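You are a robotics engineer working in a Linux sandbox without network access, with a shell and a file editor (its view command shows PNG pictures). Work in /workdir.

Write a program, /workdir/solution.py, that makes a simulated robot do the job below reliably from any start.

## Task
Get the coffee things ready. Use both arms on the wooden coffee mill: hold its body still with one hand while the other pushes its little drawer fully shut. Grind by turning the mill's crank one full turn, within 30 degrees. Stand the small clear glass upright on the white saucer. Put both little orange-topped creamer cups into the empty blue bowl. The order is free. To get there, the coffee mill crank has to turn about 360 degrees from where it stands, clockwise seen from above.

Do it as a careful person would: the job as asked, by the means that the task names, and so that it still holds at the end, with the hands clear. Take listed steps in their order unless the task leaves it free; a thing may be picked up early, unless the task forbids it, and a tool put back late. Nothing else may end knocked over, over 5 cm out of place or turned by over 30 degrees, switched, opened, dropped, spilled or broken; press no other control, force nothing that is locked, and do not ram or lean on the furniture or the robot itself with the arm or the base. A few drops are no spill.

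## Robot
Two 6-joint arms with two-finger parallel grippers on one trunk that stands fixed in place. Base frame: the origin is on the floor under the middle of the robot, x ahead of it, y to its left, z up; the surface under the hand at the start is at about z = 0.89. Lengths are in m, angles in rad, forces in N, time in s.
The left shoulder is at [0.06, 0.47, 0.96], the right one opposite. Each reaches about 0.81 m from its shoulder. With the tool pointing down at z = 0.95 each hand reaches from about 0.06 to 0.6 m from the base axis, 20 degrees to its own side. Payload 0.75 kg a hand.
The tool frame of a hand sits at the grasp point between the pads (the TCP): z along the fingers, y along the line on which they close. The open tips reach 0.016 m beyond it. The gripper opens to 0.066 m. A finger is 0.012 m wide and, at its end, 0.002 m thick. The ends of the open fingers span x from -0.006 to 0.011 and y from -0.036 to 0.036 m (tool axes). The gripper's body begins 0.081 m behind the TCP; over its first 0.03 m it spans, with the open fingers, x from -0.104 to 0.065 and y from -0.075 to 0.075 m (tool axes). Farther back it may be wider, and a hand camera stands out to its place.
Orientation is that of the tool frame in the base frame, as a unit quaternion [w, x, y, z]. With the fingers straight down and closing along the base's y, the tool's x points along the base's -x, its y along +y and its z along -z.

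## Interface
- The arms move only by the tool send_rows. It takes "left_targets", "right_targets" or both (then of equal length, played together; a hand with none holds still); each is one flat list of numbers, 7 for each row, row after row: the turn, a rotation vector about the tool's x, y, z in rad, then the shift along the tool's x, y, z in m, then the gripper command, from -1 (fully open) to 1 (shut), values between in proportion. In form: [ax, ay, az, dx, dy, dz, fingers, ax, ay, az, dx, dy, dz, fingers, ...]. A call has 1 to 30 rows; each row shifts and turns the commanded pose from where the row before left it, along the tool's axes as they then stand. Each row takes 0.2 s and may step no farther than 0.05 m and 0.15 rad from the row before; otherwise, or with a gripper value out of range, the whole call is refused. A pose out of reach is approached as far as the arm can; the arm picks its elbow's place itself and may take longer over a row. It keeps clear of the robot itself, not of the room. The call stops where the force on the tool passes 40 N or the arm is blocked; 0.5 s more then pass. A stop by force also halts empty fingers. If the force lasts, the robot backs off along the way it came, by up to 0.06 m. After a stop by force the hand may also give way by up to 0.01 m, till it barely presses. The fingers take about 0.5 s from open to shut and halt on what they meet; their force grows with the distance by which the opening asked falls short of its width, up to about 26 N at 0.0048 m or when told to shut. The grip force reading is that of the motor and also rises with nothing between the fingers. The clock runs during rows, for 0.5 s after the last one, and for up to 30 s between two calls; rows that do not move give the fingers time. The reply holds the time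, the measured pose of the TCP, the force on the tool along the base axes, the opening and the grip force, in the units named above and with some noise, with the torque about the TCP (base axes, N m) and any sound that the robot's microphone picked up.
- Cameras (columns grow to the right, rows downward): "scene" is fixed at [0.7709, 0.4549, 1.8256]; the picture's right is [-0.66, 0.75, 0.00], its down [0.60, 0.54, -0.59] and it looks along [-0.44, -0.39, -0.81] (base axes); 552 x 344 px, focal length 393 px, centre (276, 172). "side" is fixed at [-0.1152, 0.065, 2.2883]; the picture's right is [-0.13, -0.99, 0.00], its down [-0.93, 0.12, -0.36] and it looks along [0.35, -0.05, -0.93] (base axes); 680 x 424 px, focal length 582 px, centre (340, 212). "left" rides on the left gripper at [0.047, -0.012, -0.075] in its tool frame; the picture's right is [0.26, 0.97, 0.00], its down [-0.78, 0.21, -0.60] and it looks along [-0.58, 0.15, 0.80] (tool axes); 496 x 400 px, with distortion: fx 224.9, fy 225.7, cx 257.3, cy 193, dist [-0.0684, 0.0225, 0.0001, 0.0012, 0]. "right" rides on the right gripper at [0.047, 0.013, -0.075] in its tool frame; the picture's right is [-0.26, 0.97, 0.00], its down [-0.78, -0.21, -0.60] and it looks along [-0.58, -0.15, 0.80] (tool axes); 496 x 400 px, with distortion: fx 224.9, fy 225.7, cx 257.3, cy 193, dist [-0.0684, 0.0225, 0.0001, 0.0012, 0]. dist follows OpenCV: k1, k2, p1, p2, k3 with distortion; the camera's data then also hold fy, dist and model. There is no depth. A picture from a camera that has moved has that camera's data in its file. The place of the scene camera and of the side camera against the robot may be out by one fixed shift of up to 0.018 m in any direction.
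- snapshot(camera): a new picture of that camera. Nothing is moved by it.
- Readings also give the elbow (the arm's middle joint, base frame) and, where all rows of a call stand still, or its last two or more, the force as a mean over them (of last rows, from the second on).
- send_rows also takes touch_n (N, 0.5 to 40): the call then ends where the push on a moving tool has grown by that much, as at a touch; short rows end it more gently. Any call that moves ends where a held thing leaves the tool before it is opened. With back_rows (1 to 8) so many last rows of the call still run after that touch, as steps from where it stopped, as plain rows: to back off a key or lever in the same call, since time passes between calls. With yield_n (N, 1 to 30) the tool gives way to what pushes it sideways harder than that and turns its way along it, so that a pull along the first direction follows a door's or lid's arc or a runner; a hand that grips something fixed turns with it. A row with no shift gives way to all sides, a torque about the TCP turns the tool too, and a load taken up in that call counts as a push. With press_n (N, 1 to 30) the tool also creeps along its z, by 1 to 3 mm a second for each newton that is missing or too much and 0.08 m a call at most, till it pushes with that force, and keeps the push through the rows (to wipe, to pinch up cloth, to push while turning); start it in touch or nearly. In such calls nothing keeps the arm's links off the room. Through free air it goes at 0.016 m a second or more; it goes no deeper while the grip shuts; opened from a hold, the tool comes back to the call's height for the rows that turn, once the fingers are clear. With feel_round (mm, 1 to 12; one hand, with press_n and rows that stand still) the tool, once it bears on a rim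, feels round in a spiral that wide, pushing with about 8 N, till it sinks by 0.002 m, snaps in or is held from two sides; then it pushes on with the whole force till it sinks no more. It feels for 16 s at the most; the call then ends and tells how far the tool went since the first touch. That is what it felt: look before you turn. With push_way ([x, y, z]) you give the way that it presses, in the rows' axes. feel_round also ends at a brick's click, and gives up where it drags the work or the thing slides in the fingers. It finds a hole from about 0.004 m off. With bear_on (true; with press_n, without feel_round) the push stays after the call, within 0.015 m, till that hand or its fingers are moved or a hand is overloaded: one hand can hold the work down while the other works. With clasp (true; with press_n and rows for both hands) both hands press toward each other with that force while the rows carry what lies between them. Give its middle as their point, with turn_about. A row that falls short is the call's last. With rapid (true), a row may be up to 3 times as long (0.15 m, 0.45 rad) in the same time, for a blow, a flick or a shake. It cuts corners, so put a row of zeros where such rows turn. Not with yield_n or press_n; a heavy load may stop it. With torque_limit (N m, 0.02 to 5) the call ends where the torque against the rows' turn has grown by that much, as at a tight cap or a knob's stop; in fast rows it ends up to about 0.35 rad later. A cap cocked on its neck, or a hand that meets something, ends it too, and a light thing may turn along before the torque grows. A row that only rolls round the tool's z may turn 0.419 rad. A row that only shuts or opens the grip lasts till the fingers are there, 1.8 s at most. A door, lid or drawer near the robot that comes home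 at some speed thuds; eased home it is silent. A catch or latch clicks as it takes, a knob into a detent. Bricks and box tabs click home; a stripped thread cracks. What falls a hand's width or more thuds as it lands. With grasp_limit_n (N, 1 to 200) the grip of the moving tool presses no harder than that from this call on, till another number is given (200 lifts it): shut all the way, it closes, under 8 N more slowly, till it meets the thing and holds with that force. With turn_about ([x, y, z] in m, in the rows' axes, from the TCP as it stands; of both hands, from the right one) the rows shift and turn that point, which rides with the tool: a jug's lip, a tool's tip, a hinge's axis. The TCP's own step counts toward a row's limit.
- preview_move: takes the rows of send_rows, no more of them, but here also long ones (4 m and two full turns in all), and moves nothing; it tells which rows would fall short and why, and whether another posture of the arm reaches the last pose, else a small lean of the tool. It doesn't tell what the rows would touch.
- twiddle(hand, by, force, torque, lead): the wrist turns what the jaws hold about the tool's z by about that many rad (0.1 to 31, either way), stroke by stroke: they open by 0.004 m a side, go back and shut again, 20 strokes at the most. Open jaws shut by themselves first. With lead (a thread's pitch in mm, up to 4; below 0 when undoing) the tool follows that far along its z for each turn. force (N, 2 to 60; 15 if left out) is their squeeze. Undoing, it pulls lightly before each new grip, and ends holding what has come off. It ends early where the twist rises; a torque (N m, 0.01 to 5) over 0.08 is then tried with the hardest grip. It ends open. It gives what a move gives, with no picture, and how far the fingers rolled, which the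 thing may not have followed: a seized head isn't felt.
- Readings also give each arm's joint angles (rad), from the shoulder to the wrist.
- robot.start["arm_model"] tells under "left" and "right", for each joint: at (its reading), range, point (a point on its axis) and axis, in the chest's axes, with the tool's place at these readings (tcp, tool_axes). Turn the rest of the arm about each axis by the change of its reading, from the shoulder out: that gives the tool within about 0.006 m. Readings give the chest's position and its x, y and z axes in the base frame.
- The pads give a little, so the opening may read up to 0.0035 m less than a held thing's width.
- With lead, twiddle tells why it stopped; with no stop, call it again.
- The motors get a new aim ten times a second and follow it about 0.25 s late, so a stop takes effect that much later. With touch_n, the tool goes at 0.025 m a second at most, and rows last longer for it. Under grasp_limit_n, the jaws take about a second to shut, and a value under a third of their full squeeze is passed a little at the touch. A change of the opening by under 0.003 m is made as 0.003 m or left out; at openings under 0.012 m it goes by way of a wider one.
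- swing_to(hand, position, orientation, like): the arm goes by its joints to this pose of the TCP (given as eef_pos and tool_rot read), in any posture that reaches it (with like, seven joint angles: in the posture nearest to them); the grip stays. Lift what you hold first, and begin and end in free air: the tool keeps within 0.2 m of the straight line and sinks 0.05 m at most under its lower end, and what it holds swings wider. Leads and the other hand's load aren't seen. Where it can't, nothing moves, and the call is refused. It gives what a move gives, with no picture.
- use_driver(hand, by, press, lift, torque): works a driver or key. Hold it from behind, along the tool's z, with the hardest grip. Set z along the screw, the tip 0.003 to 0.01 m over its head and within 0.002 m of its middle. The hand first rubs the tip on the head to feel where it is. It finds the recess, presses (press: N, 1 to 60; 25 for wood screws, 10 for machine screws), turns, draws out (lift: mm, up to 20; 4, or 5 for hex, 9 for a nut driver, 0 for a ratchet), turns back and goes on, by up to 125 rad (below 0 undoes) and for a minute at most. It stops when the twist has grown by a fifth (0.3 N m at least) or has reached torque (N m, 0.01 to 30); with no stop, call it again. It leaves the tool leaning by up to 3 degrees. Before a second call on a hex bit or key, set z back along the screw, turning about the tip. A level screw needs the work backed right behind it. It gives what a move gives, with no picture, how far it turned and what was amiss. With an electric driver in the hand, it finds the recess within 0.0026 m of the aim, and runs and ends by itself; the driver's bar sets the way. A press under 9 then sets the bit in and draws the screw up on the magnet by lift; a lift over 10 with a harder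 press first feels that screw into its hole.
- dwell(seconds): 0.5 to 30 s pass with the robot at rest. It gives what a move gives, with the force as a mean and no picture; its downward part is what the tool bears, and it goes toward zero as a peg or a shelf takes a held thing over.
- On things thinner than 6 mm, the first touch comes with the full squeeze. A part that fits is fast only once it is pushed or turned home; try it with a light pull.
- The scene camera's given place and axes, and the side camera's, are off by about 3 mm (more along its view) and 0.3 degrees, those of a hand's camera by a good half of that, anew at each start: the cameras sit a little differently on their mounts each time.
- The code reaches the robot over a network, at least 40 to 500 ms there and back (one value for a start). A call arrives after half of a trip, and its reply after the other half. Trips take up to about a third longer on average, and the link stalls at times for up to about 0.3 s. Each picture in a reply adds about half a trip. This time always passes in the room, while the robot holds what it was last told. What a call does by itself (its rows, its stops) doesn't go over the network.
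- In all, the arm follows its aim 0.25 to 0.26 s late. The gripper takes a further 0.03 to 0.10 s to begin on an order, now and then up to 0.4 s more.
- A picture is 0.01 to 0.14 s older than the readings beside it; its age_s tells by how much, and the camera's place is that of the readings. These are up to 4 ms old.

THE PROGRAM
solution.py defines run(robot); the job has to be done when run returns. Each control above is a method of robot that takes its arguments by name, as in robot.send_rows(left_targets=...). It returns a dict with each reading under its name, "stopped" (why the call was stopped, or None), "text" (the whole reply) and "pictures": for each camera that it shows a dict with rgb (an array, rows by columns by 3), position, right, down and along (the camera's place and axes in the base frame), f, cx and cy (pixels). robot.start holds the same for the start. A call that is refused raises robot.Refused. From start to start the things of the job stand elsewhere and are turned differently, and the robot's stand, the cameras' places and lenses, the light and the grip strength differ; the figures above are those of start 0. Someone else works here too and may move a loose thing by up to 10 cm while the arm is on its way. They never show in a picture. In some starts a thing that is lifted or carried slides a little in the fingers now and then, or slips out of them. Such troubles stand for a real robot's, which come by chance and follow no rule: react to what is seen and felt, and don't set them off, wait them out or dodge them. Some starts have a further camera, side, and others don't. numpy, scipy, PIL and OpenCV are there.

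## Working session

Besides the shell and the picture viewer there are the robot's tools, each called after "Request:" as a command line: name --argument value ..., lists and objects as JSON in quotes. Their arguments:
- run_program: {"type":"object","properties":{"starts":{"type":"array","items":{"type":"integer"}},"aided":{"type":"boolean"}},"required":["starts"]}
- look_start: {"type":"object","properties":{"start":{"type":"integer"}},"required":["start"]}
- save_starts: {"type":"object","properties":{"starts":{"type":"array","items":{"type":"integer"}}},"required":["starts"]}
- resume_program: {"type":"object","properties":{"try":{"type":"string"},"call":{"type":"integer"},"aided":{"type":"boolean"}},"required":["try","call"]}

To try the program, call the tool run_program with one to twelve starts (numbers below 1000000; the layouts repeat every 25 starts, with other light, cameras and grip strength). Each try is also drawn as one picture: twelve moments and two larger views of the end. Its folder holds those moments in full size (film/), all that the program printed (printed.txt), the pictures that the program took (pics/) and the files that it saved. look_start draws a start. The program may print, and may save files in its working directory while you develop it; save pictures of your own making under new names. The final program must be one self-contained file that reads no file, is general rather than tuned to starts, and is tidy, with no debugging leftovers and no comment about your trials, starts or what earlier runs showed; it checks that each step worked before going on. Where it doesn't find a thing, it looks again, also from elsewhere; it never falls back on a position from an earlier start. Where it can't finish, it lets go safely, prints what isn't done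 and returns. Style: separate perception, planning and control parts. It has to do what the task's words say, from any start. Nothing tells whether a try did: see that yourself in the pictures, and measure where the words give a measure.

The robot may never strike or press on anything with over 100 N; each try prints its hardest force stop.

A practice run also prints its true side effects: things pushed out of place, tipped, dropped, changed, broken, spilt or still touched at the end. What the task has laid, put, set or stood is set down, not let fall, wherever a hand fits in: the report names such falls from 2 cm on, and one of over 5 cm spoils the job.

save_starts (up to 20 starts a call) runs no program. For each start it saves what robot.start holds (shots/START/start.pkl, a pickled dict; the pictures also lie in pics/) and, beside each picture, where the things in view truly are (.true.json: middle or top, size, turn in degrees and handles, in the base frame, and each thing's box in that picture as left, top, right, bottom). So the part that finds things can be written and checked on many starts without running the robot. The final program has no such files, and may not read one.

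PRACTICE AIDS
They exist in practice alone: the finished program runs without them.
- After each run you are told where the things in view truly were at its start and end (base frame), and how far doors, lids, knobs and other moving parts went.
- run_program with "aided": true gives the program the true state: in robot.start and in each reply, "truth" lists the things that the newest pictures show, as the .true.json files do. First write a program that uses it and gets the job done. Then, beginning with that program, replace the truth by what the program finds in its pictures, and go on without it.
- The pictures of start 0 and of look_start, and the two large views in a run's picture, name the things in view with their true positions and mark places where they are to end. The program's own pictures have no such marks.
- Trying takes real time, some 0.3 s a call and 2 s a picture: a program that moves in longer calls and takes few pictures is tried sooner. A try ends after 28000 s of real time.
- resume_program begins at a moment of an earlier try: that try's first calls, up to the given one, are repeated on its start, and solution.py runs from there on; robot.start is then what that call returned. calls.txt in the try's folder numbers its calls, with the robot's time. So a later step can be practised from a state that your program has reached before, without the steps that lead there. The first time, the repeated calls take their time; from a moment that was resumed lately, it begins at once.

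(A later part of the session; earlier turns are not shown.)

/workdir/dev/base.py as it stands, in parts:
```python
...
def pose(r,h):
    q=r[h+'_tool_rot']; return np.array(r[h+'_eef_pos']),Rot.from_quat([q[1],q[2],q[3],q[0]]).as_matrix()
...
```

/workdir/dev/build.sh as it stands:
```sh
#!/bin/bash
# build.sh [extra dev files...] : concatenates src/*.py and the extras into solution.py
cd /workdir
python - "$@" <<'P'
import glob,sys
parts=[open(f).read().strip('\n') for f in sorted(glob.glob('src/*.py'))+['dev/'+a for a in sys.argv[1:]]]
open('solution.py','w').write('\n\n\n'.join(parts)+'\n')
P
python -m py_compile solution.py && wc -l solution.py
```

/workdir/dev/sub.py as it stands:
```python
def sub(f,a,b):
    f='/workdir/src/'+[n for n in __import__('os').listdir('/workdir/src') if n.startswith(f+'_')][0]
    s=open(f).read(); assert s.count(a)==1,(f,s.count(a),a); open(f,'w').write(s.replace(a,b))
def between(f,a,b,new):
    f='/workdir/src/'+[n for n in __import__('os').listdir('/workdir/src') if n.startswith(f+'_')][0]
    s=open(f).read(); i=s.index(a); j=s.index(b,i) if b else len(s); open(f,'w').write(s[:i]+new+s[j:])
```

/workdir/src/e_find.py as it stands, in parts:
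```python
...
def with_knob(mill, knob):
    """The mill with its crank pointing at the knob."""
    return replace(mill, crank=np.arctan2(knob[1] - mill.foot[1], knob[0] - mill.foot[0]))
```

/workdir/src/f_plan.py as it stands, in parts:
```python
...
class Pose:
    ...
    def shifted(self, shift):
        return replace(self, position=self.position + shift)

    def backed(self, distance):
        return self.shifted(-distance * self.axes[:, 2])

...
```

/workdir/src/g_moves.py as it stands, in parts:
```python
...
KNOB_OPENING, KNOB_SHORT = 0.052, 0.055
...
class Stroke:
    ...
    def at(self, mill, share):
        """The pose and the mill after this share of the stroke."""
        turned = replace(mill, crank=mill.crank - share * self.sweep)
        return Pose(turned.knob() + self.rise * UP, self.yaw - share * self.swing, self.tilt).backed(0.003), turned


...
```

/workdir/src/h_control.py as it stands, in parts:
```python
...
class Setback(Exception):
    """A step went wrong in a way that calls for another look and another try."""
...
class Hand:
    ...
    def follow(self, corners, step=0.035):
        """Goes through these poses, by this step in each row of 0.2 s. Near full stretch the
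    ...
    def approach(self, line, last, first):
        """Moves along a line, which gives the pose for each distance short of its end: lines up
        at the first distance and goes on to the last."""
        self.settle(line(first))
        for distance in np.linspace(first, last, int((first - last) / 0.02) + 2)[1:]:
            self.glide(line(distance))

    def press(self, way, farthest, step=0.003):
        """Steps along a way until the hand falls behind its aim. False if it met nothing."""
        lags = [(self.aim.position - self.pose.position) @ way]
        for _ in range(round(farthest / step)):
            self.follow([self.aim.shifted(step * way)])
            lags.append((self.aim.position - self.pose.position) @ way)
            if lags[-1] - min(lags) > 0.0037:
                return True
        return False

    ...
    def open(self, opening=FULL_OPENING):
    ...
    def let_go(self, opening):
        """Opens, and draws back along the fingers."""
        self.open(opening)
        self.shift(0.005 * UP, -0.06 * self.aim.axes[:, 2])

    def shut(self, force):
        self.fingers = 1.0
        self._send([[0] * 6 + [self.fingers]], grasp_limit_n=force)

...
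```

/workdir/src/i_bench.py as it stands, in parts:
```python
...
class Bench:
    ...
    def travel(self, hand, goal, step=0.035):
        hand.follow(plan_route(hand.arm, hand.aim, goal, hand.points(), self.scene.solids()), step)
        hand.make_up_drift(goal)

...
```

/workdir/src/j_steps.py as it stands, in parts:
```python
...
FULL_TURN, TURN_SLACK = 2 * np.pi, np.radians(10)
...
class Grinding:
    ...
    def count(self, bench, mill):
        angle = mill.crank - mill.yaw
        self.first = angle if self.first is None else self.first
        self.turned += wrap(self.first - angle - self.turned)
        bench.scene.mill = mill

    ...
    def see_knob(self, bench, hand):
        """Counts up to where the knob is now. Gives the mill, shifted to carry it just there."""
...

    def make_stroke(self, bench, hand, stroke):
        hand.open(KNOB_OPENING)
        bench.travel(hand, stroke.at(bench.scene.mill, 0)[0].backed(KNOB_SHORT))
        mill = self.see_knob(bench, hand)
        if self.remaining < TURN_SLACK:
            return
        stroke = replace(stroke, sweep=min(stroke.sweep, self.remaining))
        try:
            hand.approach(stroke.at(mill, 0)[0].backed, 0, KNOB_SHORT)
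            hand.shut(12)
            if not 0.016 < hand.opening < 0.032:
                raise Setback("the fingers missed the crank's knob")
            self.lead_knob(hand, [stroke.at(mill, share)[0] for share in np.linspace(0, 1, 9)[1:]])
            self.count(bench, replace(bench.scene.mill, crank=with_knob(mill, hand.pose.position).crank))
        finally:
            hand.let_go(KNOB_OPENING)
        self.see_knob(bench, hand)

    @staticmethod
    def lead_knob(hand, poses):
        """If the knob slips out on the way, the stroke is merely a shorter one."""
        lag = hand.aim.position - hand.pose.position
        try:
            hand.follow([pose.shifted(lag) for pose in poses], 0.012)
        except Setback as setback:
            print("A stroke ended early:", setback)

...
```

Request:
run_program --starts '[41,14,11,28,31,27,33,35]' --aided true

```text
start 41: the program ran to its end; ended at 392 s after 273 calls; force stops 0; side effects: none; picture: runs/025_start41/film.png
truly, at the start (base frame, m): hand coffee mill middle [0.412, -0.05, 0.981], turned -150.0 degrees; coffee mill drawer middle [0.378, 0.009, 0.924], slid to 0.06 (shut 0.0, open 0.08); coffee mill crank middle [0.362, -0.079, 1.103], turned to -0.0 degrees (shut 0.0, open 360.0); small glass middle [0.313, -0.211, 0.935], turned -31.0 degrees; saucer middle [0.469, -0.274, 0.902], turned -114.0 degrees; creamer cup middle [0.386, 0.137, 0.911], turned 110.0 degrees; cereal bowl middle [0.66, 0.068, 0.92], turned -44.0 degrees; creamer cup middle [0.29, 0.141, 0.911], turned 70.0 degrees; basting brush middle [0.565, -0.536, 0.897], turned 90.0 degrees; oil dish middle [0.565, -0.71, 0.908], turned 90.0 degrees
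truly, at the end (base frame, m): hand coffee mill middle [0.413, -0.049, 0.981], turned -150.0 degrees; coffee mill drawer middle [0.409, -0.042, 0.924], slid to 0.0 (shut 0.0, open 0.08); coffee mill crank middle [0.367, -0.083, 1.103], turned to 353.2 degrees (shut 0.0, open 360.0); small glass middle [0.465, -0.271, 0.94], turned -47.0 degrees; saucer middle [0.469, -0.274, 0.902], turned -114.0 degrees; creamer cup middle [0.672, 0.059, 0.918], turned 119.0 degrees; cereal bowl middle [0.659, 0.069, 0.92], turned -46.0 degrees; creamer cup middle [0.636, 0.086, 0.93], turned 121.0 degrees; basting brush middle [0.565, -0.536, 0.897], turned 90.0 degrees; oil dish middle [0.565, -0.71, 0.908], turned 90.0 degrees
truly, parts that move: coffee mill drawer slides from 0 (shut) to 80 (open) mm: 60 at the start, 0 to 60 on the way, 0 at the end; coffee mill crank turns from 0 (shut) to 360 (open) degrees: -0 at the start, -0.1 to 353.2 on the way, 353.2 at the end; thermometer button slides from 0 (shut) to 4 (open) mm: -0 at the start, -0 to -0 on the way, -0 at the end; kitchen scale tare button slides from 0 (shut) to 2 (open) mm: -0 at the start, -0 to -0 on the way, -0 at the end
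201    !! stopped 134 stopped in row 9 (right hand): the held thing left the tool; the commanded pose is now the measured one
201 A stroke ended early: the right hand was stopped: stopped in row 9 (right hand): the held thing left the tool; the commanded pose is now the measured one
216    !! stopped 145 stopped in row 16 (right hand): the held thing left the tool; the commanded pose is now the measured one
216 A stroke ended early: the right hand was stopped: stopped in row 16 (right hand): the held thing left the tool; the commanded pose is now the measured one
276    !! stopped 182 stopped in row 22 (right hand): the held thing left the tool; the commanded pose is now the measured one
276 A stroke ended early: the right hand was stopped: stopped in row 22 (right hand): the held thing left the tool; the commanded pose is now the measured one
311    !! stopped 206 stopped in row 18 (right hand): the held thing left the tool; the commanded pose is now the measured one
311 A stroke ended early: the right hand was stopped: stopped in row 18 (right hand): the held thing left the tool; the commanded pose is now the measured one

start 14: the program ran to its end; ended at 392 s after 270 calls; force stops 0; side effects: none; picture: runs/025_start14/film.png
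truly, at the start (base frame, m): hand coffee mill middle [0.49, 0.0, 0.981], turned -150.0 degrees; coffee mill drawer middle [0.456, 0.059, 0.924], slid to 0.06 (shut 0.0, open 0.08); coffee mill crank middle [0.44, -0.029, 1.103], turned to -0.0 degrees (shut 0.0, open 360.0); small glass middle [0.437, -0.313, 0.935], turned 94.0 degrees; saucer middle [0.556, -0.283, 0.902], turned 3.0 degrees; creamer cup middle [0.403, 0.166, 0.911], turned -73.0 degrees; cereal bowl middle [0.562, 0.23, 0.92], turned 40.0 degrees; creamer cup middle [0.336, 0.315, 0.911], turned -123.0 degrees; basting brush middle [0.565, -0.486, 0.897], turned 90.0 degrees; oil dish middle [0.565, -0.66, 0.908], turned 90.0 degrees
truly, at the end (base frame, m): hand coffee mill middle [0.487, -0.001, 0.981], turned -151.0 degrees; coffee mill drawer middle [0.484, 0.006, 0.924], slid to 0.0 (shut 0.0, open 0.08); coffee mill crank middle [0.438, -0.03, 1.103], turned to 358.5 degrees (shut 0.0, open 360.0); small glass middle [0.557, -0.281, 0.94], turned 89.0 degrees; saucer middle [0.556, -0.283, 0.902], turned 3.0 degrees; creamer cup middle [0.543, 0.241, 0.926], turned -109.0 degrees; cereal bowl middle [0.562, 0.23, 0.92], turned 40.0 degrees; creamer cup middle [0.581, 0.223, 0.921], turned -109.0 degrees; basting brush middle [0.565, -0.486, 0.897], turned 90.0 degrees; oil dish middle [0.565, -0.66, 0.908], turned 90.0 degrees
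truly, parts that move: coffee mill drawer slides from 0 (shut) to 80 (open) mm: 60 at the start, -0 to 60 on the way, 0 at the end; coffee mill crank turns from 0 (shut) to 360 (open) degrees: -0 at the start, -0.6 to 358.5 on the way, 358.5 at the end; thermometer button slides from 0 (shut) to 4 (open) mm: -0 at the start, -0 to -0 on the way, -0 at the end; kitchen scale tare button slides from 0 (shut) to 2 (open) mm: -0 at the start, -0 to -0 on the way, -0 at the end; churn paddle turns from 0 (shut) to 360 (open) degrees: -0 at the start, -0 to -0 on the way, -0 at the end
57 Setback: the creamer cup is no longer in front of the hand

start 11: the program ran to its end; ended at 347 s after 241 calls; force stops 1, the hardest at 40 N; side effects: none; picture: runs/025_start11/film.png
truly, at the start (base frame, m): hand coffee mill middle [0.549, -0.05, 0.981], turned -150.0 degrees; coffee mill drawer middle [0.515, 0.009, 0.924], slid to 0.06 (shut 0.0, open 0.08); coffee mill crank middle [0.499, -0.079, 1.103], turned to -0.0 degrees (shut 0.0, open 360.0); small glass middle [0.427, -0.251, 0.935], turned 56.0 degrees; saucer middle [0.626, -0.267, 0.902], turned 174.0 degrees; creamer cup middle [0.647, 0.324, 0.911], turned -63.0 degrees; cereal bowl middle [0.738, 0.152, 0.92], turned -178.0 degrees; creamer cup middle [0.405, 0.307, 0.911], turned -29.0 degrees; basting brush middle [0.565, -0.536, 0.897], turned 90.0 degrees; oil dish middle [0.565, -0.71, 0.908], turned 90.0 degrees
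truly, at the end (base frame, m): hand coffee mill middle [0.549, -0.05, 0.981], turned -150.0 degrees; coffee mill drawer middle [0.545, -0.044, 0.924], slid to 0.0 (shut 0.0, open 0.08); coffee mill crank middle [0.505, -0.086, 1.103], turned to 350.9 degrees (shut 0.0, open 360.0); small glass middle [0.622, -0.264, 0.94], turned 60.0 degrees; saucer middle [0.626, -0.267, 0.902], turned 174.0 degrees; creamer cup middle [0.753, 0.145, 0.92], turned -66.0 degrees; cereal bowl middle [0.737, 0.153, 0.92], turned -176.0 degrees; creamer cup middle [0.715, 0.165, 0.928], turned 5.0 degrees; basting brush middle [0.565, -0.536, 0.897], turned 90.0 degrees; oil dish middle [0.565, -0.71, 0.908], turned 90.0 degrees
truly, parts that move: coffee mill drawer slides from 0 (shut) to 80 (open) mm: 60 at the start, -0 to 60 on the way, 0 at the end; coffee mill crank turns from 0 (shut) to 360 (open) degrees: -0 at the start, -2.9 to 350.9 on the way, 350.9 at the end; thermometer button slides from 0 (shut) to 4 (open) mm: -0 at the start, -0 to -0 on the way, -0 at the end; kitchen scale tare button slides from 0 (shut) to 2 (open) mm: -0 at the start, -0 to -0 on the way, -0 at the end; churn paddle turns from 0 (shut) to 360 (open) degrees: -0 at the start, -0 to -0 on the way, -0 at the end; butter churn lid turns from 0 (shut) to 100 (open) degrees: -0 at the start, -0 to -0 on the way, -0 at the end; butter churn crank turns from 0 (shut) to 360 (open) degrees: -0 at the start, -0 to -0 on the way, -0 at the end
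259    !! stopped 180 stopped in row 3 (right hand): the force on the tool passed its limit at 40 N (the readings are from after the stop); the commanded pose is now the measured one

start 28: the program ran to its end; ended at 390 s after 248 calls; force stops 0; side effects: none; picture: runs/025_start28/film.png
truly, at the start (base frame, m): hand coffee mill middle [0.556, 0.05, 0.981], turned -150.0 degrees; coffee mill drawer middle [0.522, 0.109, 0.924], slid to 0.06 (shut 0.0, open 0.08); coffee mill crank middle [0.506, 0.021, 1.103], turned to -0.0 degrees (shut 0.0, open 360.0); small glass middle [0.345, -0.152, 0.935], turned 170.0 degrees; saucer middle [0.56, -0.215, 0.902], turned -162.0 degrees; creamer cup middle [0.536, 0.297, 0.911], turned 1.0 degrees; cereal bowl middle [0.757, 0.234, 0.92], turned 171.0 degrees; creamer cup middle [0.464, 0.237, 0.911], turned 168.0 degrees; basting brush middle [0.565, -0.436, 0.897], turned 90.0 degrees; oil dish middle [0.565, -0.61, 0.908], turned 90.0 degrees
truly, at the end (base frame, m): hand coffee mill middle [0.556, 0.05, 0.981], turned -150.0 degrees; coffee mill drawer middle [0.552, 0.057, 0.924], slid to 0.0 (shut 0.0, open 0.08); coffee mill crank middle [0.514, 0.011, 1.103], turned to 347.8 degrees (shut 0.0, open 360.0); small glass middle [0.559, -0.217, 0.94], turned 148.0 degrees; saucer middle [0.56, -0.215, 0.902], turned -162.0 degrees; creamer cup middle [0.729, 0.24, 0.929], turned 20.0 degrees; cereal bowl middle [0.757, 0.234, 0.92], turned 171.0 degrees; creamer cup middle [0.772, 0.228, 0.918], turned 165.0 degrees; basting brush middle [0.565, -0.436, 0.897], turned 90.0 degrees; oil dish middle [0.565, -0.61, 0.908], turned 90.0 degrees
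truly, parts that move: coffee mill drawer slides from 0 (shut) to 80 (open) mm: 60 at the start, -0 to 60 on the way, 0 at the end; coffee mill crank turns from 0 (shut) to 360 (open) degrees: -0 at the start, -2.5 to 347.8 on the way, 347.8 at the end; thermometer button slides from 0 (shut) to 4 (open) mm: -0 at the start, -0 to -0 on the way, -0 at the end; kitchen scale tare button slides from 0 (shut) to 2 (open) mm: -0 at the start, -0 to -0 on the way, -0 at the end; churn paddle turns from 0 (shut) to 360 (open) degrees: -0 at the start, -0 to -0 on the way, -0 at the end; butter churn lid turns from 0 (shut) to 100 (open) degrees: -0 at the start, -0 to -0 on the way, -0 at the end; butter churn crank turns from 0 (shut) to 360 (open) degrees: -0 at the start, -0 to -0 on the way, -0 at the end
156 Setback: the drawer is still open

start 31: the program ran to its end; ended at 413 s after 239 calls; force stops 0; side effects: none; picture: runs/025_start31/film.png
truly, at the start (base frame, m): hand coffee mill middle [0.5, 0.037, 0.981], turned -150.0 degrees; coffee mill drawer middle [0.466, 0.096, 0.924], slid to 0.06 (shut 0.0, open 0.08); coffee mill crank middle [0.45, 0.008, 1.103], turned to -0.0 degrees (shut 0.0, open 360.0); small glass middle [0.487, -0.301, 0.935], turned 180.0 degrees; saucer middle [0.564, -0.186, 0.902], turned 92.0 degrees; creamer cup middle [0.568, 0.369, 0.911], turned 152.0 degrees; cereal bowl middle [0.741, 0.218, 0.92], turned 130.0 degrees; creamer cup middle [0.421, 0.419, 0.911], turned 60.0 degrees; oil dish middle [0.615, -0.56, 0.908], turned 90.0 degrees; basting brush middle [0.615, -0.386, 0.897], turned 90.0 degrees
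truly, at the end (base frame, m): hand coffee mill middle [0.5, 0.037, 0.981], turned -150.0 degrees; coffee mill drawer middle [0.496, 0.044, 0.924], slid to 0.0 (shut 0.0, open 0.08); coffee mill crank middle [0.449, 0.01, 1.103], turned to 362.4 degrees (shut 0.0, open 360.0); small glass middle [0.564, -0.186, 0.94], turned -174.0 degrees; saucer middle [0.564, -0.186, 0.902], turned 92.0 degrees; creamer cup middle [0.717, 0.226, 0.928], turned 157.0 degrees; cereal bowl middle [0.741, 0.218, 0.92], turned 130.0 degrees; creamer cup middle [0.759, 0.213, 0.92], turned 61.0 degrees; oil dish middle [0.615, -0.56, 0.908], turned 90.0 degrees; basting brush middle [0.615, -0.386, 0.897], turned 90.0 degrees
truly, parts that move: coffee mill drawer slides from 0 (shut) to 80 (open) mm: 60 at the start, -0 to 60 on the way, 0 at the end; coffee mill crank turns from 0 (shut) to 360 (open) degrees: -0 at the start, -0.1 to 362.4 on the way, 362.4 at the end; thermometer button slides from 0 (shut) to 4 (open) mm: -0 at the start, -0 to -0 on the way, -0 at the end; kitchen scale tare button slides from 0 (shut) to 2 (open) mm: -0 at the start, -0 to -0 on the way, -0 at the end

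start 27: the program ran to its end; ended at 415 s after 241 calls; force stops 0; side effects: none; picture: runs/025_start27/film.png
truly, at the start (base frame, m): hand coffee mill middle [0.45, -0.019, 0.981], turned -150.0 degrees; coffee mill drawer middle [0.416, 0.04, 0.924], slid to 0.06 (shut 0.0, open 0.08); coffee mill crank middle [0.4, -0.048, 1.103], turned to -0.0 degrees (shut 0.0, open 360.0); small glass middle [0.309, -0.189, 0.935], turned 151.0 degrees; saucer middle [0.527, -0.291, 0.902], turned -179.0 degrees; creamer cup middle [0.546, 0.356, 0.911], turned -108.0 degrees; cereal bowl middle [0.571, 0.199, 0.92], turned -26.0 degrees; creamer cup middle [0.327, 0.189, 0.911], turned 16.0 degrees; basting brush middle [0.565, -0.536, 0.897], turned 90.0 degrees; oil dish middle [0.565, -0.71, 0.908], turned 90.0 degrees
truly, at the end (base frame, m): hand coffee mill middle [0.452, -0.018, 0.981], turned -150.0 degrees; coffee mill drawer middle [0.448, -0.011, 0.924], slid to 0.0 (shut 0.0, open 0.08); coffee mill crank middle [0.408, -0.055, 1.103], turned to 350.2 degrees (shut 0.0, open 360.0); small glass middle [0.526, -0.29, 0.94], turned 125.0 degrees; saucer middle [0.527, -0.291, 0.902], turned -179.0 degrees; creamer cup middle [0.55, 0.209, 0.925], turned -126.0 degrees; cereal bowl middle [0.571, 0.199, 0.92], turned -26.0 degrees; creamer cup middle [0.588, 0.189, 0.92], turned 30.0 degrees; basting brush middle [0.565, -0.536, 0.897], turned 90.0 degrees; oil dish middle [0.565, -0.71, 0.908], turned 90.0 degrees
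truly, parts that move: coffee mill drawer slides from 0 (shut) to 80 (open) mm: 60 at the start, -0 to 60 on the way, 0 at the end; coffee mill crank turns from 0 (shut) to 360 (open) degrees: -0 at the start, -1.3 to 350.2 on the way, 350.2 at the end; thermometer button slides from 0 (shut) to 4 (open) mm: -0 at the start, -0 to -0 on the way, -0 at the end; kitchen scale tare button slides from 0 (shut) to 2 (open) mm: -0 at the start, -0 to -0 on the way, -0 at the end

start 33: the program ran to its end; ended at 413 s after 250 calls; force stops 0; side effects: none; picture: runs/025_start33/film.png
truly, at the start (base frame, m): hand coffee mill middle [0.45, 0.03, 0.981], turned -150.0 degrees; coffee mill drawer middle [0.416, 0.089, 0.924], slid to 0.06 (shut 0.0, open 0.08); coffee mill crank middle [0.4, 0.001, 1.103], turned to -0.0 degrees (shut 0.0, open 360.0); small glass middle [0.42, -0.229, 0.935], turned -157.0 degrees; saucer middle [0.55, -0.17, 0.902], turned -90.0 degrees; creamer cup middle [0.314, 0.359, 0.911], turned 11.0 degrees; cereal bowl middle [0.607, 0.243, 0.92], turned -152.0 degrees; creamer cup middle [0.295, 0.268, 0.911], turned -121.0 degrees; basting brush middle [0.565, -0.586, 0.897], turned 90.0 degrees
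truly, at the end (base frame, m): hand coffee mill middle [0.45, 0.03, 0.981], turned -150.0 degrees; coffee mill drawer middle [0.446, 0.037, 0.924], slid to 0.0 (shut 0.0, open 0.08); coffee mill crank middle [0.399, 0.003, 1.103], turned to 362.0 degrees (shut 0.0, open 360.0); small glass middle [0.548, -0.172, 0.94], turned -161.0 degrees; saucer middle [0.55, -0.17, 0.902], turned -90.0 degrees; creamer cup middle [0.627, 0.236, 0.92], turned 26.0 degrees; cereal bowl middle [0.608, 0.243, 0.92], turned -152.0 degrees; creamer cup middle [0.587, 0.25, 0.925], turned -100.0 degrees; basting brush middle [0.565, -0.586, 0.897], turned 90.0 degrees
truly, parts that move: coffee mill drawer slides from 0 (shut) to 80 (open) mm: 60 at the start, -0 to 60 on the way, 0 at the end; coffee mill crank turns from 0 (shut) to 360 (open) degrees: -0 at the start, -0.2 to 362 on the way, 362 at the end; thermometer button slides from 0 (shut) to 4 (open) mm: -0 at the start, -0 to -0 on the way, -0 at the end; kitchen scale tare button slides from 0 (shut) to 2 (open) mm: -0 at the start, -0 to -0 on the way, -0 at the end

start 35: the program ran to its end; ended at 423 s after 225 calls; force stops 0; side effects: none; picture: runs/025_start35/film.png
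truly, at the start (base frame, m): hand coffee mill middle [0.45, 0.002, 0.981], turned -150.0 degrees; coffee mill drawer middle [0.416, 0.061, 0.924], slid to 0.06 (shut 0.0, open 0.08); coffee mill crank middle [0.4, -0.027, 1.103], turned to -0.0 degrees (shut 0.0, open 360.0); small glass middle [0.354, -0.34, 0.935], turned 132.0 degrees; saucer middle [0.512, -0.207, 0.902], turned -16.0 degrees; creamer cup middle [0.542, 0.373, 0.911], turned -132.0 degrees; cereal bowl middle [0.694, 0.235, 0.92], turned -12.0 degrees; creamer cup middle [0.376, 0.302, 0.911], turned 132.0 degrees; basting brush middle [0.565, -0.436, 0.897], turned 90.0 degrees; oil dish middle [0.565, -0.61, 0.908], turned 90.0 degrees
truly, at the end (base frame, m): hand coffee mill middle [0.451, 0.002, 0.981], turned -149.0 degrees; coffee mill drawer middle [0.447, 0.009, 0.924], slid to 0.0 (shut 0.0, open 0.08); coffee mill crank middle [0.403, -0.027, 1.103], turned to 359.2 degrees (shut 0.0, open 360.0); small glass middle [0.51, -0.209, 0.94], turned 139.0 degrees; saucer middle [0.512, -0.207, 0.902], turned -16.0 degrees; creamer cup middle [0.712, 0.23, 0.92], turned -133.0 degrees; cereal bowl middle [0.694, 0.235, 0.92], turned -12.0 degrees; creamer cup middle [0.671, 0.242, 0.926], turned 137.0 degrees; basting brush middle [0.565, -0.436, 0.897], turned 90.0 degrees; oil dish middle [0.565, -0.61, 0.908], turned 90.0 degrees
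truly, parts that move: coffee mill drawer slides from 0 (shut) to 80 (open) mm: 60 at the start, -0 to 60 on the way, 0 at the end; coffee mill crank turns from 0 (shut) to 360 (open) degrees: -0 at the start, -0.2 to 359.2 on the way, 359.2 at the end; thermometer button slides from 0 (shut) to 4 (open) mm: -0 at the start, -0 to -0 on the way, -0 at the end; kitchen scale tare button slides from 0 (shut) to 2 (open) mm: -0 at the start, -0 to -0 on the way, -0 at the end
```

```bash
cd /workdir && grep -v inbowl runs/025_start41/trace.txt | sed -n '18,200p' | cut -c1-130; echo; grep -v inbowl runs/025_start28/trace.txt | sed -n '16,40p' | cut -c1-130
```

```text
 112 #23 mill ahead ([-9, 3, -14], 'yaw 121')
 123 #23 press True 10 lag 4
 124 #23 shut right 0.0118 tilt 60 z 95
 129 #24 mill ahead ([1, -2, -5], 'yaw 119')
 141 #24     ['heard: thud']
 142 #24 press True 11 lag 6
 157 #25 mill ([2, 10, 9], 'yaw 122 dr -1.4/0.0')
 164 #26 mill ([-2, 3, 1], 'yaw 122 dr -1.4/0.0')
 166 #27 crank 353/-0
 169 #28 knob ([-2, 0, -4], 'cr 354/-0')
 178 #28 shut right 0.0241 tilt 34 z 226
 186 #29 knob ([3, 5, 13], 'cr 59/56')
 190 #30 knob ([3, -11, -8], 'cr 52/56')
 198 #30 shut right 0.0241 tilt 44 z 224
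 201 #30    !! stopped 134 stopped in row 9 (right hand): the held thing left the tool; the commanded pose is now the measured one
 201 #30 A stroke ended early: the right hand was stopped: stopped in row 9 (right hand): the held thing left the tool; the comman
 204 #31 knob ([19, 10, -6], 'cr 86/86')
 205 #32 knob ([3, -3, -8], 'cr 86/86')
 212 #32 shut right 0.0252 tilt 50 z 225
 216 #32    !! stopped 145 stopped in row 16 (right hand): the held thing left the tool; the commanded pose is now the measured on
 216 #32 A stroke ended early: the right hand was stopped: stopped in row 16 (right hand): the held thing left the tool; the comma
 219 #33 knob ([11, -1, 8], 'cr 127/129')
 222 #34 knob ([8, 0, -13], 'cr 133/129')
 230 #34 shut right 0.0229 tilt 51 z 219
 239 #35 knob ([-1, -3, 9], 'cr 191/193')
 241 #36 knob ([0, -9, 1], 'cr 198/193')
 249 #36 shut right 0.0252 tilt 46 z 235
 258 #37 knob ([-2, 1, 15], 'cr 252/252')
 262 #38 knob ([0, -10, -2], 'cr 257/252')
 271 #38 shut right 0.0248 tilt 36 z 228
 276 #38    !! stopped 182 stopped in row 22 (right hand): the held thing left the tool; the commanded pose is now the measured on
 276 #38 A stroke ended early: the right hand was stopped: stopped in row 22 (right hand): the held thing left the tool; the comma
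 279 #39 knob ([24, 3, 10], 'cr 283/283')
 282 #40 knob ([1, -9, -2], 'cr 285/283')
 290 #40 shut right 0.0244 tilt 30 z 230
 297 #41 knob ([18, -6, 6], 'cr 302/304')
 299 #42 knob ([-2, -10, 0], 'cr 304/304')
 307 #42 shut right 0.0248 tilt 30 z 232
 311 #42    !! stopped 206 stopped in row 18 (right hand): the held thing left the tool; the commanded pose is now the measured on
 311 #42 A stroke ended early: the right hand was stopped: stopped in row 18 (right hand): the held thing left the tool; the comma
 314 #43 knob ([15, -7, 7], 'cr 320/322')
 316 #44 knob ([-3, -7, 2], 'cr 320/322')
 324 #44 shut right 0.0248 tilt 30 z 233
 330 #45 knob ([9, -5, 10], 'cr 344/345')
 333 #46 mill ([-5, 3, 0], 'yaw 122 dr -1.4/0.0')
 336 #47 crank 337/345
 338 #48 knob ([-6, 0, 4], 'cr 340/345')
 346 #48 shut right 0.0252 tilt 30 z 233
 351 #49 knob ([1, -4, 11], 'cr 350/353')
 354 #50 mill ([-5, 3, -1], 'yaw 122 dr -1.4/0.0')
 356 #51 crank 345/353
 359 #52 saucer [[-6, -3, -2]]
 359 #52 glass []
 361 #53 glass [[-1, -3, 4]]
 363 #54 ahead glass [-8, 1, 5]
 365 #55 ahead glass [-9, 6, 5]
 373 #55 shut right 0.0518 tilt 38 z 66
 377 #56 saucer [[-11, 7, 0]]
 384 #56 press True 8 lag 3
 389 #57 saucer [[-5, -2, -2]]
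 389 #57 glass [[-4, -1, 7]]

 105 #21 mill ([3, 4, 3], 'yaw 118 dr 59.2/60.0')
 107 #22 crank 360/-0
 111 #23 mill ahead ([-5, 10, -9], 'yaw 118')
 122 #23 press True 5 lag 4
 124 #23 shut right 0.0093 tilt 70 z 103
 128 #24 mill ahead ([-1, -1, 4], 'yaw 119')
 142 #24 press True 15 lag 5
 156 #25 mill ([1, -18, -1], 'yaw 117 dr 4.6/0.0')
 156 #25 Setback: the drawer is still open
 168 #26 mill ([1, 6, 3], 'yaw 118 dr 0.0/0.0')
 179 #27 mill ([-1, -13, 5], 'yaw 118 dr 0.0/0.0')
 181 #28 crank 0/-0
 185 #29 knob ([0, 0, -1], 'cr 0/-0')
 192 #29 shut left 0.0234 tilt 60 z 237
 201 #30 knob ([-1, 3, 3], 'cr 63/55')
 205 #31 knob ([-10, -8, 0], 'cr 55/55')
 213 #31 shut left 0.0243 tilt 55 z 237
 221 #32 knob ([-4, 13, 4], 'cr 113/112')
 225 #33 knob ([-6, 4, -4], 'cr 109/112')
 235 #33 shut left 0.0227 tilt 70 z 232
 244 #34 knob ([6, 16, 4], 'cr 161/172')
 248 #35 knob ([2, -5, -4], 'cr 165/172')
 255 #35 shut left 0.0246 tilt 75 z 232
 264 #36 knob ([-2, 2, 5], 'cr 208/226')
 267 #37 knob ([-10, -13, 3], 'cr 219/226')
```

View /workdir/runs/025_start41/film.png

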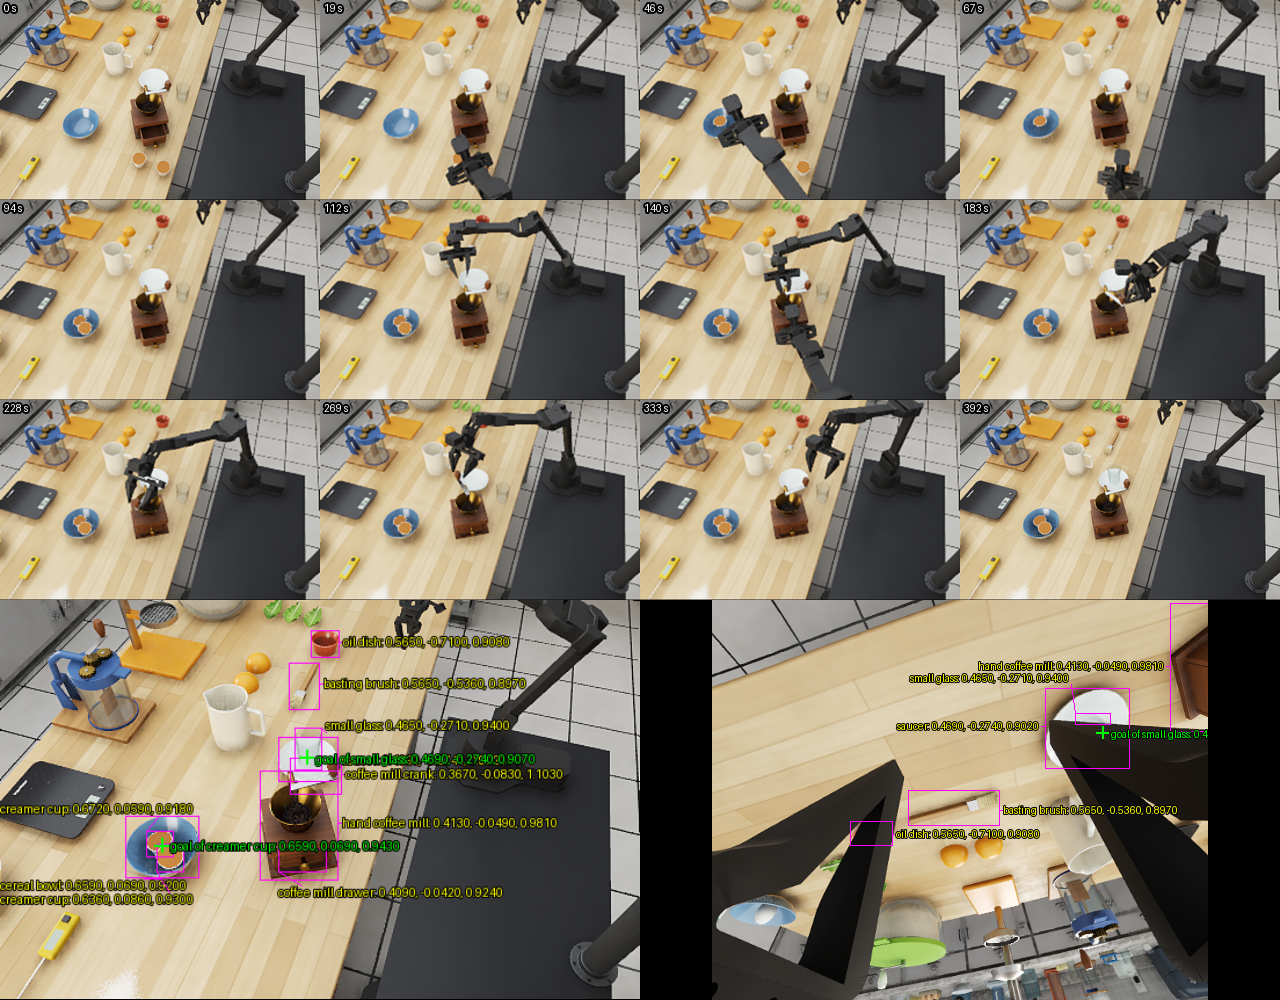

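```bash
cd /workdir/dev && python rp.py 3 1.0 25_41:28,29,30,31,32,33,38,39,42
```

```text
25_41 28 [('locate_knob', True)] [('0.81 1.00', [0.0, 0.0, 0.0], [-2.0, 0.0, -5.0]), ('0.78 1.00', [0.0, 0.0, 0.0], [-2.0, -11.0, 16.0]), ('0.83 1.00', [0.0, 0.0, 0.0], [1.0, -2.0, 2.0]), ('0.79 1.00', [0.0, 0.0, 0.0], [1.0, 9.0, -4.0]), ('0.84 1.00', [0.0, 0.0, 0.0], [0.0, 15.0, -18.0]), ('0.74 1.00', [0.0, 0.0, 0.0], [-2.0, -23.0, 16.0]), ('0.90 1.00', [0.0, 0.0, 0.0], [7.0, 24.0, -11.0])]
25_41 29 [('locate_knob', True)] [('0.95 1.00', [0.0, 0.0, 0.0], [3.0, 5.0, 12.0]), ('0.91 1.00', [0.0, 0.0, 0.0], [-6.0, -4.0, 5.0]), ('0.95 1.00', [0.0, 0.0, 0.0], [3.0, 2.0, -2.0]), ('0.89 1.00', [0.0, 0.0, 0.0], [-18.0, -7.0, 12.0]), ('0.96 1.00', [0.0, 0.0, 0.0], [15.0, 5.0, -8.0]), ('0.91 1.00', [0.0, 0.0, 0.0], [-23.0, -6.0, 26.0]), ('0.40 1.00', [0.0, 0.0, 0.0], [6.0, 2.0, -10.0])]
25_41 30 [('locate_knob', True)] [('0.91 1.00', [0.0, 0.0, 0.0], [3.0, -11.0, -8.0]), ('0.93 1.00', [0.0, 0.0, 0.0], [0.0, 1.0, -1.0]), ('0.93 1.00', [0.0, 0.0, 0.0], [0.0, -11.0, 6.0]), ('0.96 1.00', [0.0, 0.0, 0.0], [0.0, 13.0, -8.0]), ('0.94 1.00', [0.0, 0.0, 0.0], [3.0, -23.0, 13.0]), ('0.47 1.00', [0.0, 0.0, 0.0], [-0.0, -12.0, 7.0]), ('0.85 1.00', [0.0, 0.0, 0.0], [9.0, -35.0, 13.0])]
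25_41 31 [('locate_knob', True)] [('0.34 1.00', [0.0, 0.0, 0.0], [0.0, -3.0, 5.0]), ('0.65 1.00', [0.0, 0.0, 0.0], [-2.0, -9.0, 7.0]), ('0.62 1.00', [0.0, 0.0, 0.0], [2.0, 3.0, -1.0]), ('0.68 1.00', [0.0, 0.0, 0.0], [4.0, 14.0, -7.0]), ('0.59 1.00', [0.0, 0.0, 0.0], [2.0, 8.0, -7.0]), ('0.76 1.00', [0.0, 0.0, 0.0], [10.0, 25.0, -6.0]), ('0.61 1.00', [0.0, 0.0, 0.0], [5.0, 20.0, -13.0])]
25_41 32 [('locate_knob', True)] [('0.68 1.00', [0.0, 0.0, 0.0], [1.0, -9.0, -3.0]), ('0.66 1.00', [0.0, 0.0, 0.0], [1.0, -2.0, 3.0]), ('0.64 1.00', [0.0, 0.0, 0.0], [-5.0, -17.0, 10.0]), ('0.70 1.00', [0.0, 0.0, 0.0], [3.0, 11.0, -3.0]), ('0.73 1.00', [0.0, 0.0, 0.0], [6.0, 21.0, -15.0]), ('0.68 1.00', [0.0, 0.0, 0.0], [1.0, 3.0, -10.0]), ('0.67 1.00', [0.0, 0.0, 0.0], [1.0, -0.0, -10.0])]
25_41 33 [('locate_knob', True)] [('0.79 1.00', [0.0, 0.0, 0.0], [11.0, -1.0, 8.0]), ('0.81 1.00', [0.0, 0.0, 0.0], [-4.0, -5.0, 1.0]), ('0.79 1.00', [0.0, 0.0, 0.0], [-13.0, -13.0, 8.0]), ('0.79 1.00', [0.0, 0.0, 0.0], [11.0, 10.0, -6.0]), ('0.85 1.00', [0.0, 0.0, 0.0], [22.0, 19.0, -5.0]), ('0.79 1.00', [0.0, 0.0, 0.0], [-16.0, -17.0, 22.0]), ('0.79 1.00', [0.0, 0.0, 0.0], [2.0, 2.0, -13.0])]
25_41 38 [('locate_knob', True)] [('0.76 1.00', [0.0, 0.0, 0.0], [0.0, -9.0, -2.0]), ('0.73 1.00', [0.0, 0.0, 0.0], [-3.0, -4.0, 5.0]), ('0.77 1.00', [0.0, 0.0, 0.0], [3.0, 5.0, -2.0]), ('0.73 1.00', [0.0, 0.0, 0.0], [-9.0, -12.0, 11.0]), ('0.73 1.00', [0.0, 0.0, 0.0], [-11.0, -24.0, 18.0]), ('0.82 1.00', [0.0, 0.0, 0.0], [6.0, 11.0, -16.0]), ('0.76 1.00', [0.0, 0.0, 0.0], [-6.0, -0.0, 18.0])]
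25_41 39 [('locate_knob', True)] [('0.26 1.00', [0.0, 0.0, 0.0], [-6.0, 2.0, 6.0]), ('0.85 1.00', [0.0, 0.0, 0.0], [-3.0, -0.0, 3.0]), ('0.83 1.00', [0.0, 0.0, 0.0], [14.0, 5.0, -10.0]), ('0.87 1.00', [0.0, 0.0, 0.0], [9.0, 3.0, 3.0]), ('0.41 1.00', [0.0, 0.0, 0.0], [0.0, 1.0, -1.0]), ('0.83 1.00', [0.0, 0.0, 0.0], [2.0, 2.0, -10.0]), ('0.85 1.00', [0.0, 0.0, 0.0], [26.0, 8.0, -11.0])]
25_41 42 [('locate_knob', True)] [('0.69 1.00', [0.0, 0.0, 0.0], [-2.0, -10.0, 0.0]), ('0.69 1.00', [0.0, 0.0, 0.0], [-2.0, -4.0, 7.0]), ('0.75 1.00', [0.0, 0.0, 0.0], [4.0, 8.0, -7.0]), ('0.68 1.00', [0.0, 0.0, 0.0], [-8.0, -13.0, 14.0]), ('0.73 1.00', [0.0, 0.0, 0.0], [10.0, 16.0, -13.0]), ('0.66 1.00', [0.0, 0.0, 0.0], [-14.0, -22.0, 21.0]), ('0.23 1.00', [0.0, 0.0, 0.0], [-8.0, -9.0, 20.0])]
```

View /workdir/dev/m.png

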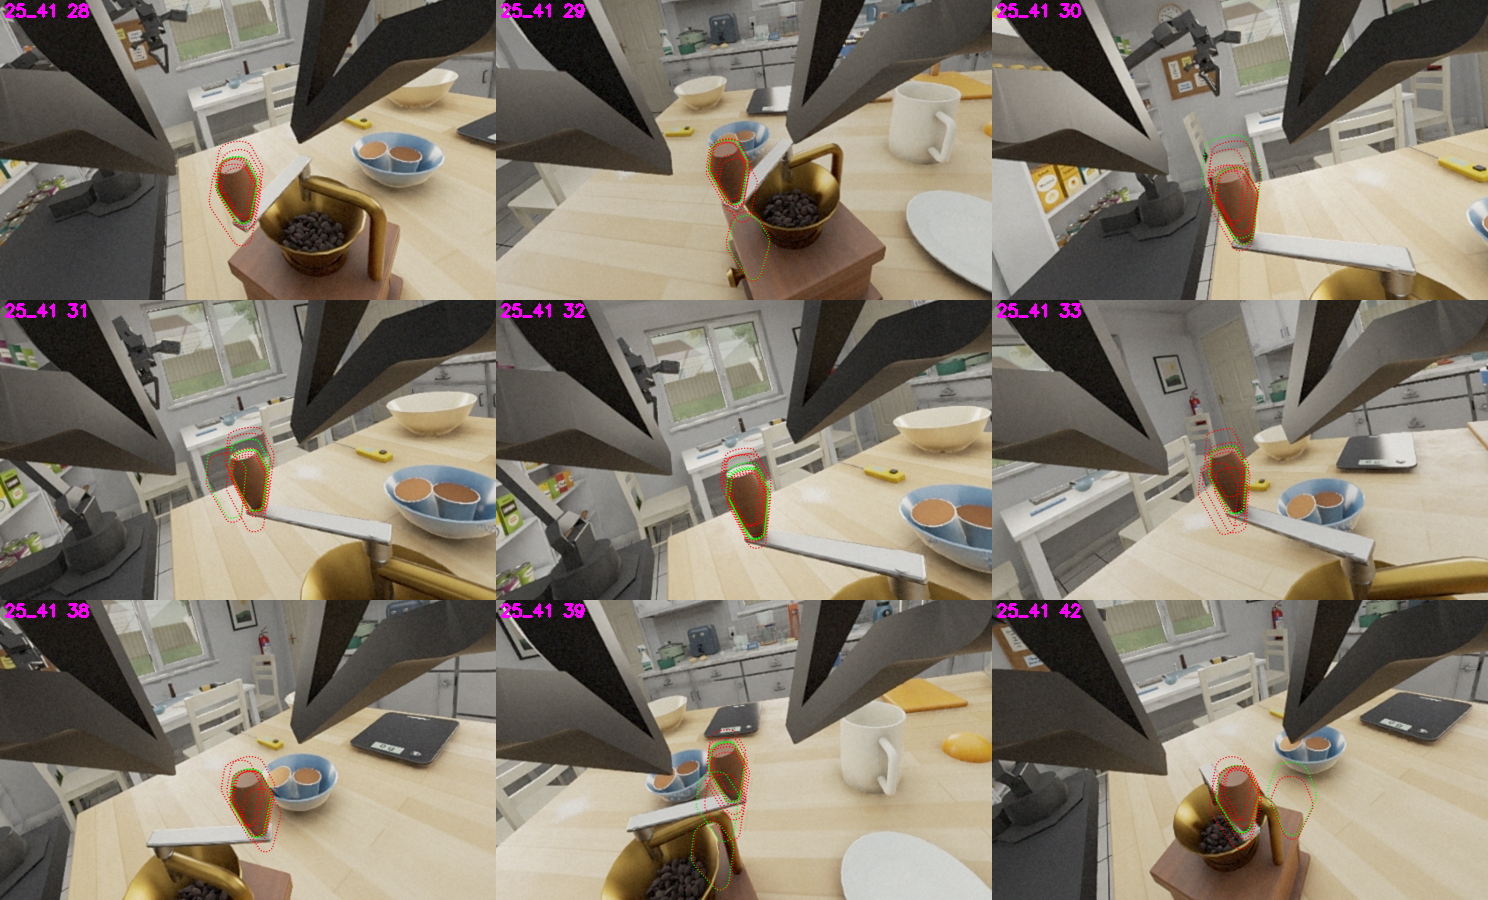

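```bash
cd /workdir && for d in runs/0{1[0-9],2[0-9]}_start*; do [ -f $d/trace.txt ] && { g=$(grep -E "shut .* 0\.05" $d/trace.txt | tail -1 | awk '{print $9}'); p=$(grep press $d/trace.txt | tail -1 | awk '{print $5}'); t=$(grep -c thud $d/trace.txt); l=$(grep -c "left the tool" $d/trace.txt); [ -n "$g" ] && echo -n "$(basename $d):z$g/p$p/thud$t/l$l  "; }; done; echo; grep -h "heard" runs/0*/trace.txt | awk '{$1="";$2=""; print}' | sort | uniq -c
```

```text
016_start0:z66/p11/thud1/l0  016_start3:z63/p7/thud0/l0  016_start6:z62/p10/thud0/l1  016_start9:z61/p10/thud0/l0  017_start11:z63/p6/thud1/l0  017_start23:z62/p9/thud0/l0  017_start3:z63/p9/thud0/l0  017_start7:z62/p9/thud1/l0  018_start1:z69/p5/thud0/l0  018_start10:z63/p9/thud0/l0  018_start11:z58/p9/thud0/l1  018_start13:z58/p9/thud0/l0  018_start2:z59/p9/thud1/l0  018_start23:z62/p4/thud1/l0  018_start5:z51/p11/thud1/l0  018_start7:z60/p11/thud0/l1  022_start14:z57/p9/thud0/l0  022_start15:z60/p11/thud1/l0  022_start18:z63/p8/thud0/l0  022_start19:z55/p12/thud1/l0  022_start21:z68/p11/thud0/l0  022_start24:z57/p10/thud0/l0  022_start41:z68/p8/thud0/l4  022_start47:z58/p11/thud0/l0  025_start11:z60/p10/thud0/l0  025_start14:z57/p9/thud1/l0  025_start27:z56/p10/thud1/l0  025_start28:z66/p8/thud0/l0  025_start31:z62/p12/thud0/l0  025_start33:z62/p9/thud1/l0  025_start35:z65/p7/thud0/l0  025_start41:z66/p8/thud1/l8  
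     12   ['heard: thud']
```

```bash
cd /workdir && for d in 016_start6 018_start11 018_start7; do echo $d; grep -B4 -A3 "left the tool" runs/$d/trace.txt | cut -c1-140; done; grep -l "left the tool" runs/0*/trace.txt runs/0*/printed.txt 2>/dev/null
```

```text
016_start6
  54 #9 creamer cup [[2, 0, -3]]
  56 #10 creamer cup [[0, 2, -2]]
  63 #10 shut left 0.0465 tilt 51 z 31
  68 #11 blue bowl [[1, 2, -4]]
  72 #11    !! stopped 43 stopped in row 8 (left hand): the held thing left the tool; the commanded pose is now the measured one
  82 #12 blue bowl [[2, 2, -5]]
  82 #12 inbowl 0
  82 #12 Setback: a creamer cup has not stayed in the bowl
018_start11
  54 #12 creamer cup [[-4, -6, -3]]
  55 #13 creamer cup [[-3, -6, -4]]
  61 #13 shut left 0.0461 tilt 45 z 29
  66 #14 blue bowl [[-2, 0, 5]]
  71 #14    !! stopped 49 stopped in row 3 (left hand): the held thing left the tool; the commanded pose is now the measured one
  78 #15 blue bowl [[-2, -2, 2]]
  78 #15 inbowl 0
  78 #15 Setback: a creamer cup has not stayed in the bowl
018_start7
  77 #9 creamer cup [[-6, 0, -7]]
  79 #10 creamer cup [[-5, 0, -5]]
  88 #10 shut left 0.0469 tilt 44 z 28
  95 #11 blue bowl [[-1, -5, -9]]
 100 #11    !! stopped 46 stopped in row 3 (left hand): the held thing left the tool; the commanded pose is now the measured one
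 116 #12 blue bowl [[3, 0, -2]]
 116 #12 inbowl 0
 116 #12 Setback: a creamer cup has not stayed in the bowl
runs/016_start6/trace.txt
runs/018_start11/trace.txt
runs/018_start7/trace.txt
runs/022_start41/trace.txt
runs/025_start41/trace.txt
runs/014_start0/printed.txt
runs/016_start6/printed.txt
runs/018_start11/printed.txt
runs/018_start7/printed.txt
runs/022_start41/printed.txt
runs/025_start41/printed.txt
```

```bash
cd /workdir/dev && python - <<'E'
from sub import *
sub('h',"self.follow([self.aim.shifted(step * way)])","self.follow([self.aim.shifted(step * way)], 0.4 * step)")
between('j','    def make_stroke','    @staticmethod','''    def make_stroke(self, bench, hand, stroke):
        hand.open(KNOB_OPENING)
        bench.travel(hand, stroke.at(bench.scene.mill, 0)[0].backed(KNOB_SHORT))
        mill = self.see_knob(bench, hand)
        if self.remaining < TURN_SLACK:
            return
        try:
            hand.approach(stroke.at(mill, 0)[0].backed, 0.02, KNOB_SHORT)
            mill = self.see_knob(bench, hand)
            hand.approach(stroke.at(mill, 0)[0].backed, 0, 0.016)
            hand.shut(12)
            if not 0.016 < hand.opening < 0.032:
                raise Setback("the fingers missed the crank's knob")
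            shares = np.linspace(0, min(self.remaining / stroke.sweep, 1), 9)[1:]
            self.lead_knob(hand, [stroke.at(mill, share)[0] for share in shares])
            self.count(bench, replace(bench.scene.mill, crank=with_knob(mill, hand.pose.position).crank))
        finally:
            hand.let_go(KNOB_OPENING)
        self.see_knob(bench, hand)

''')
E
cd .. && dev/build.sh hook.py trace.py
```

```text
1910 solution.py
```

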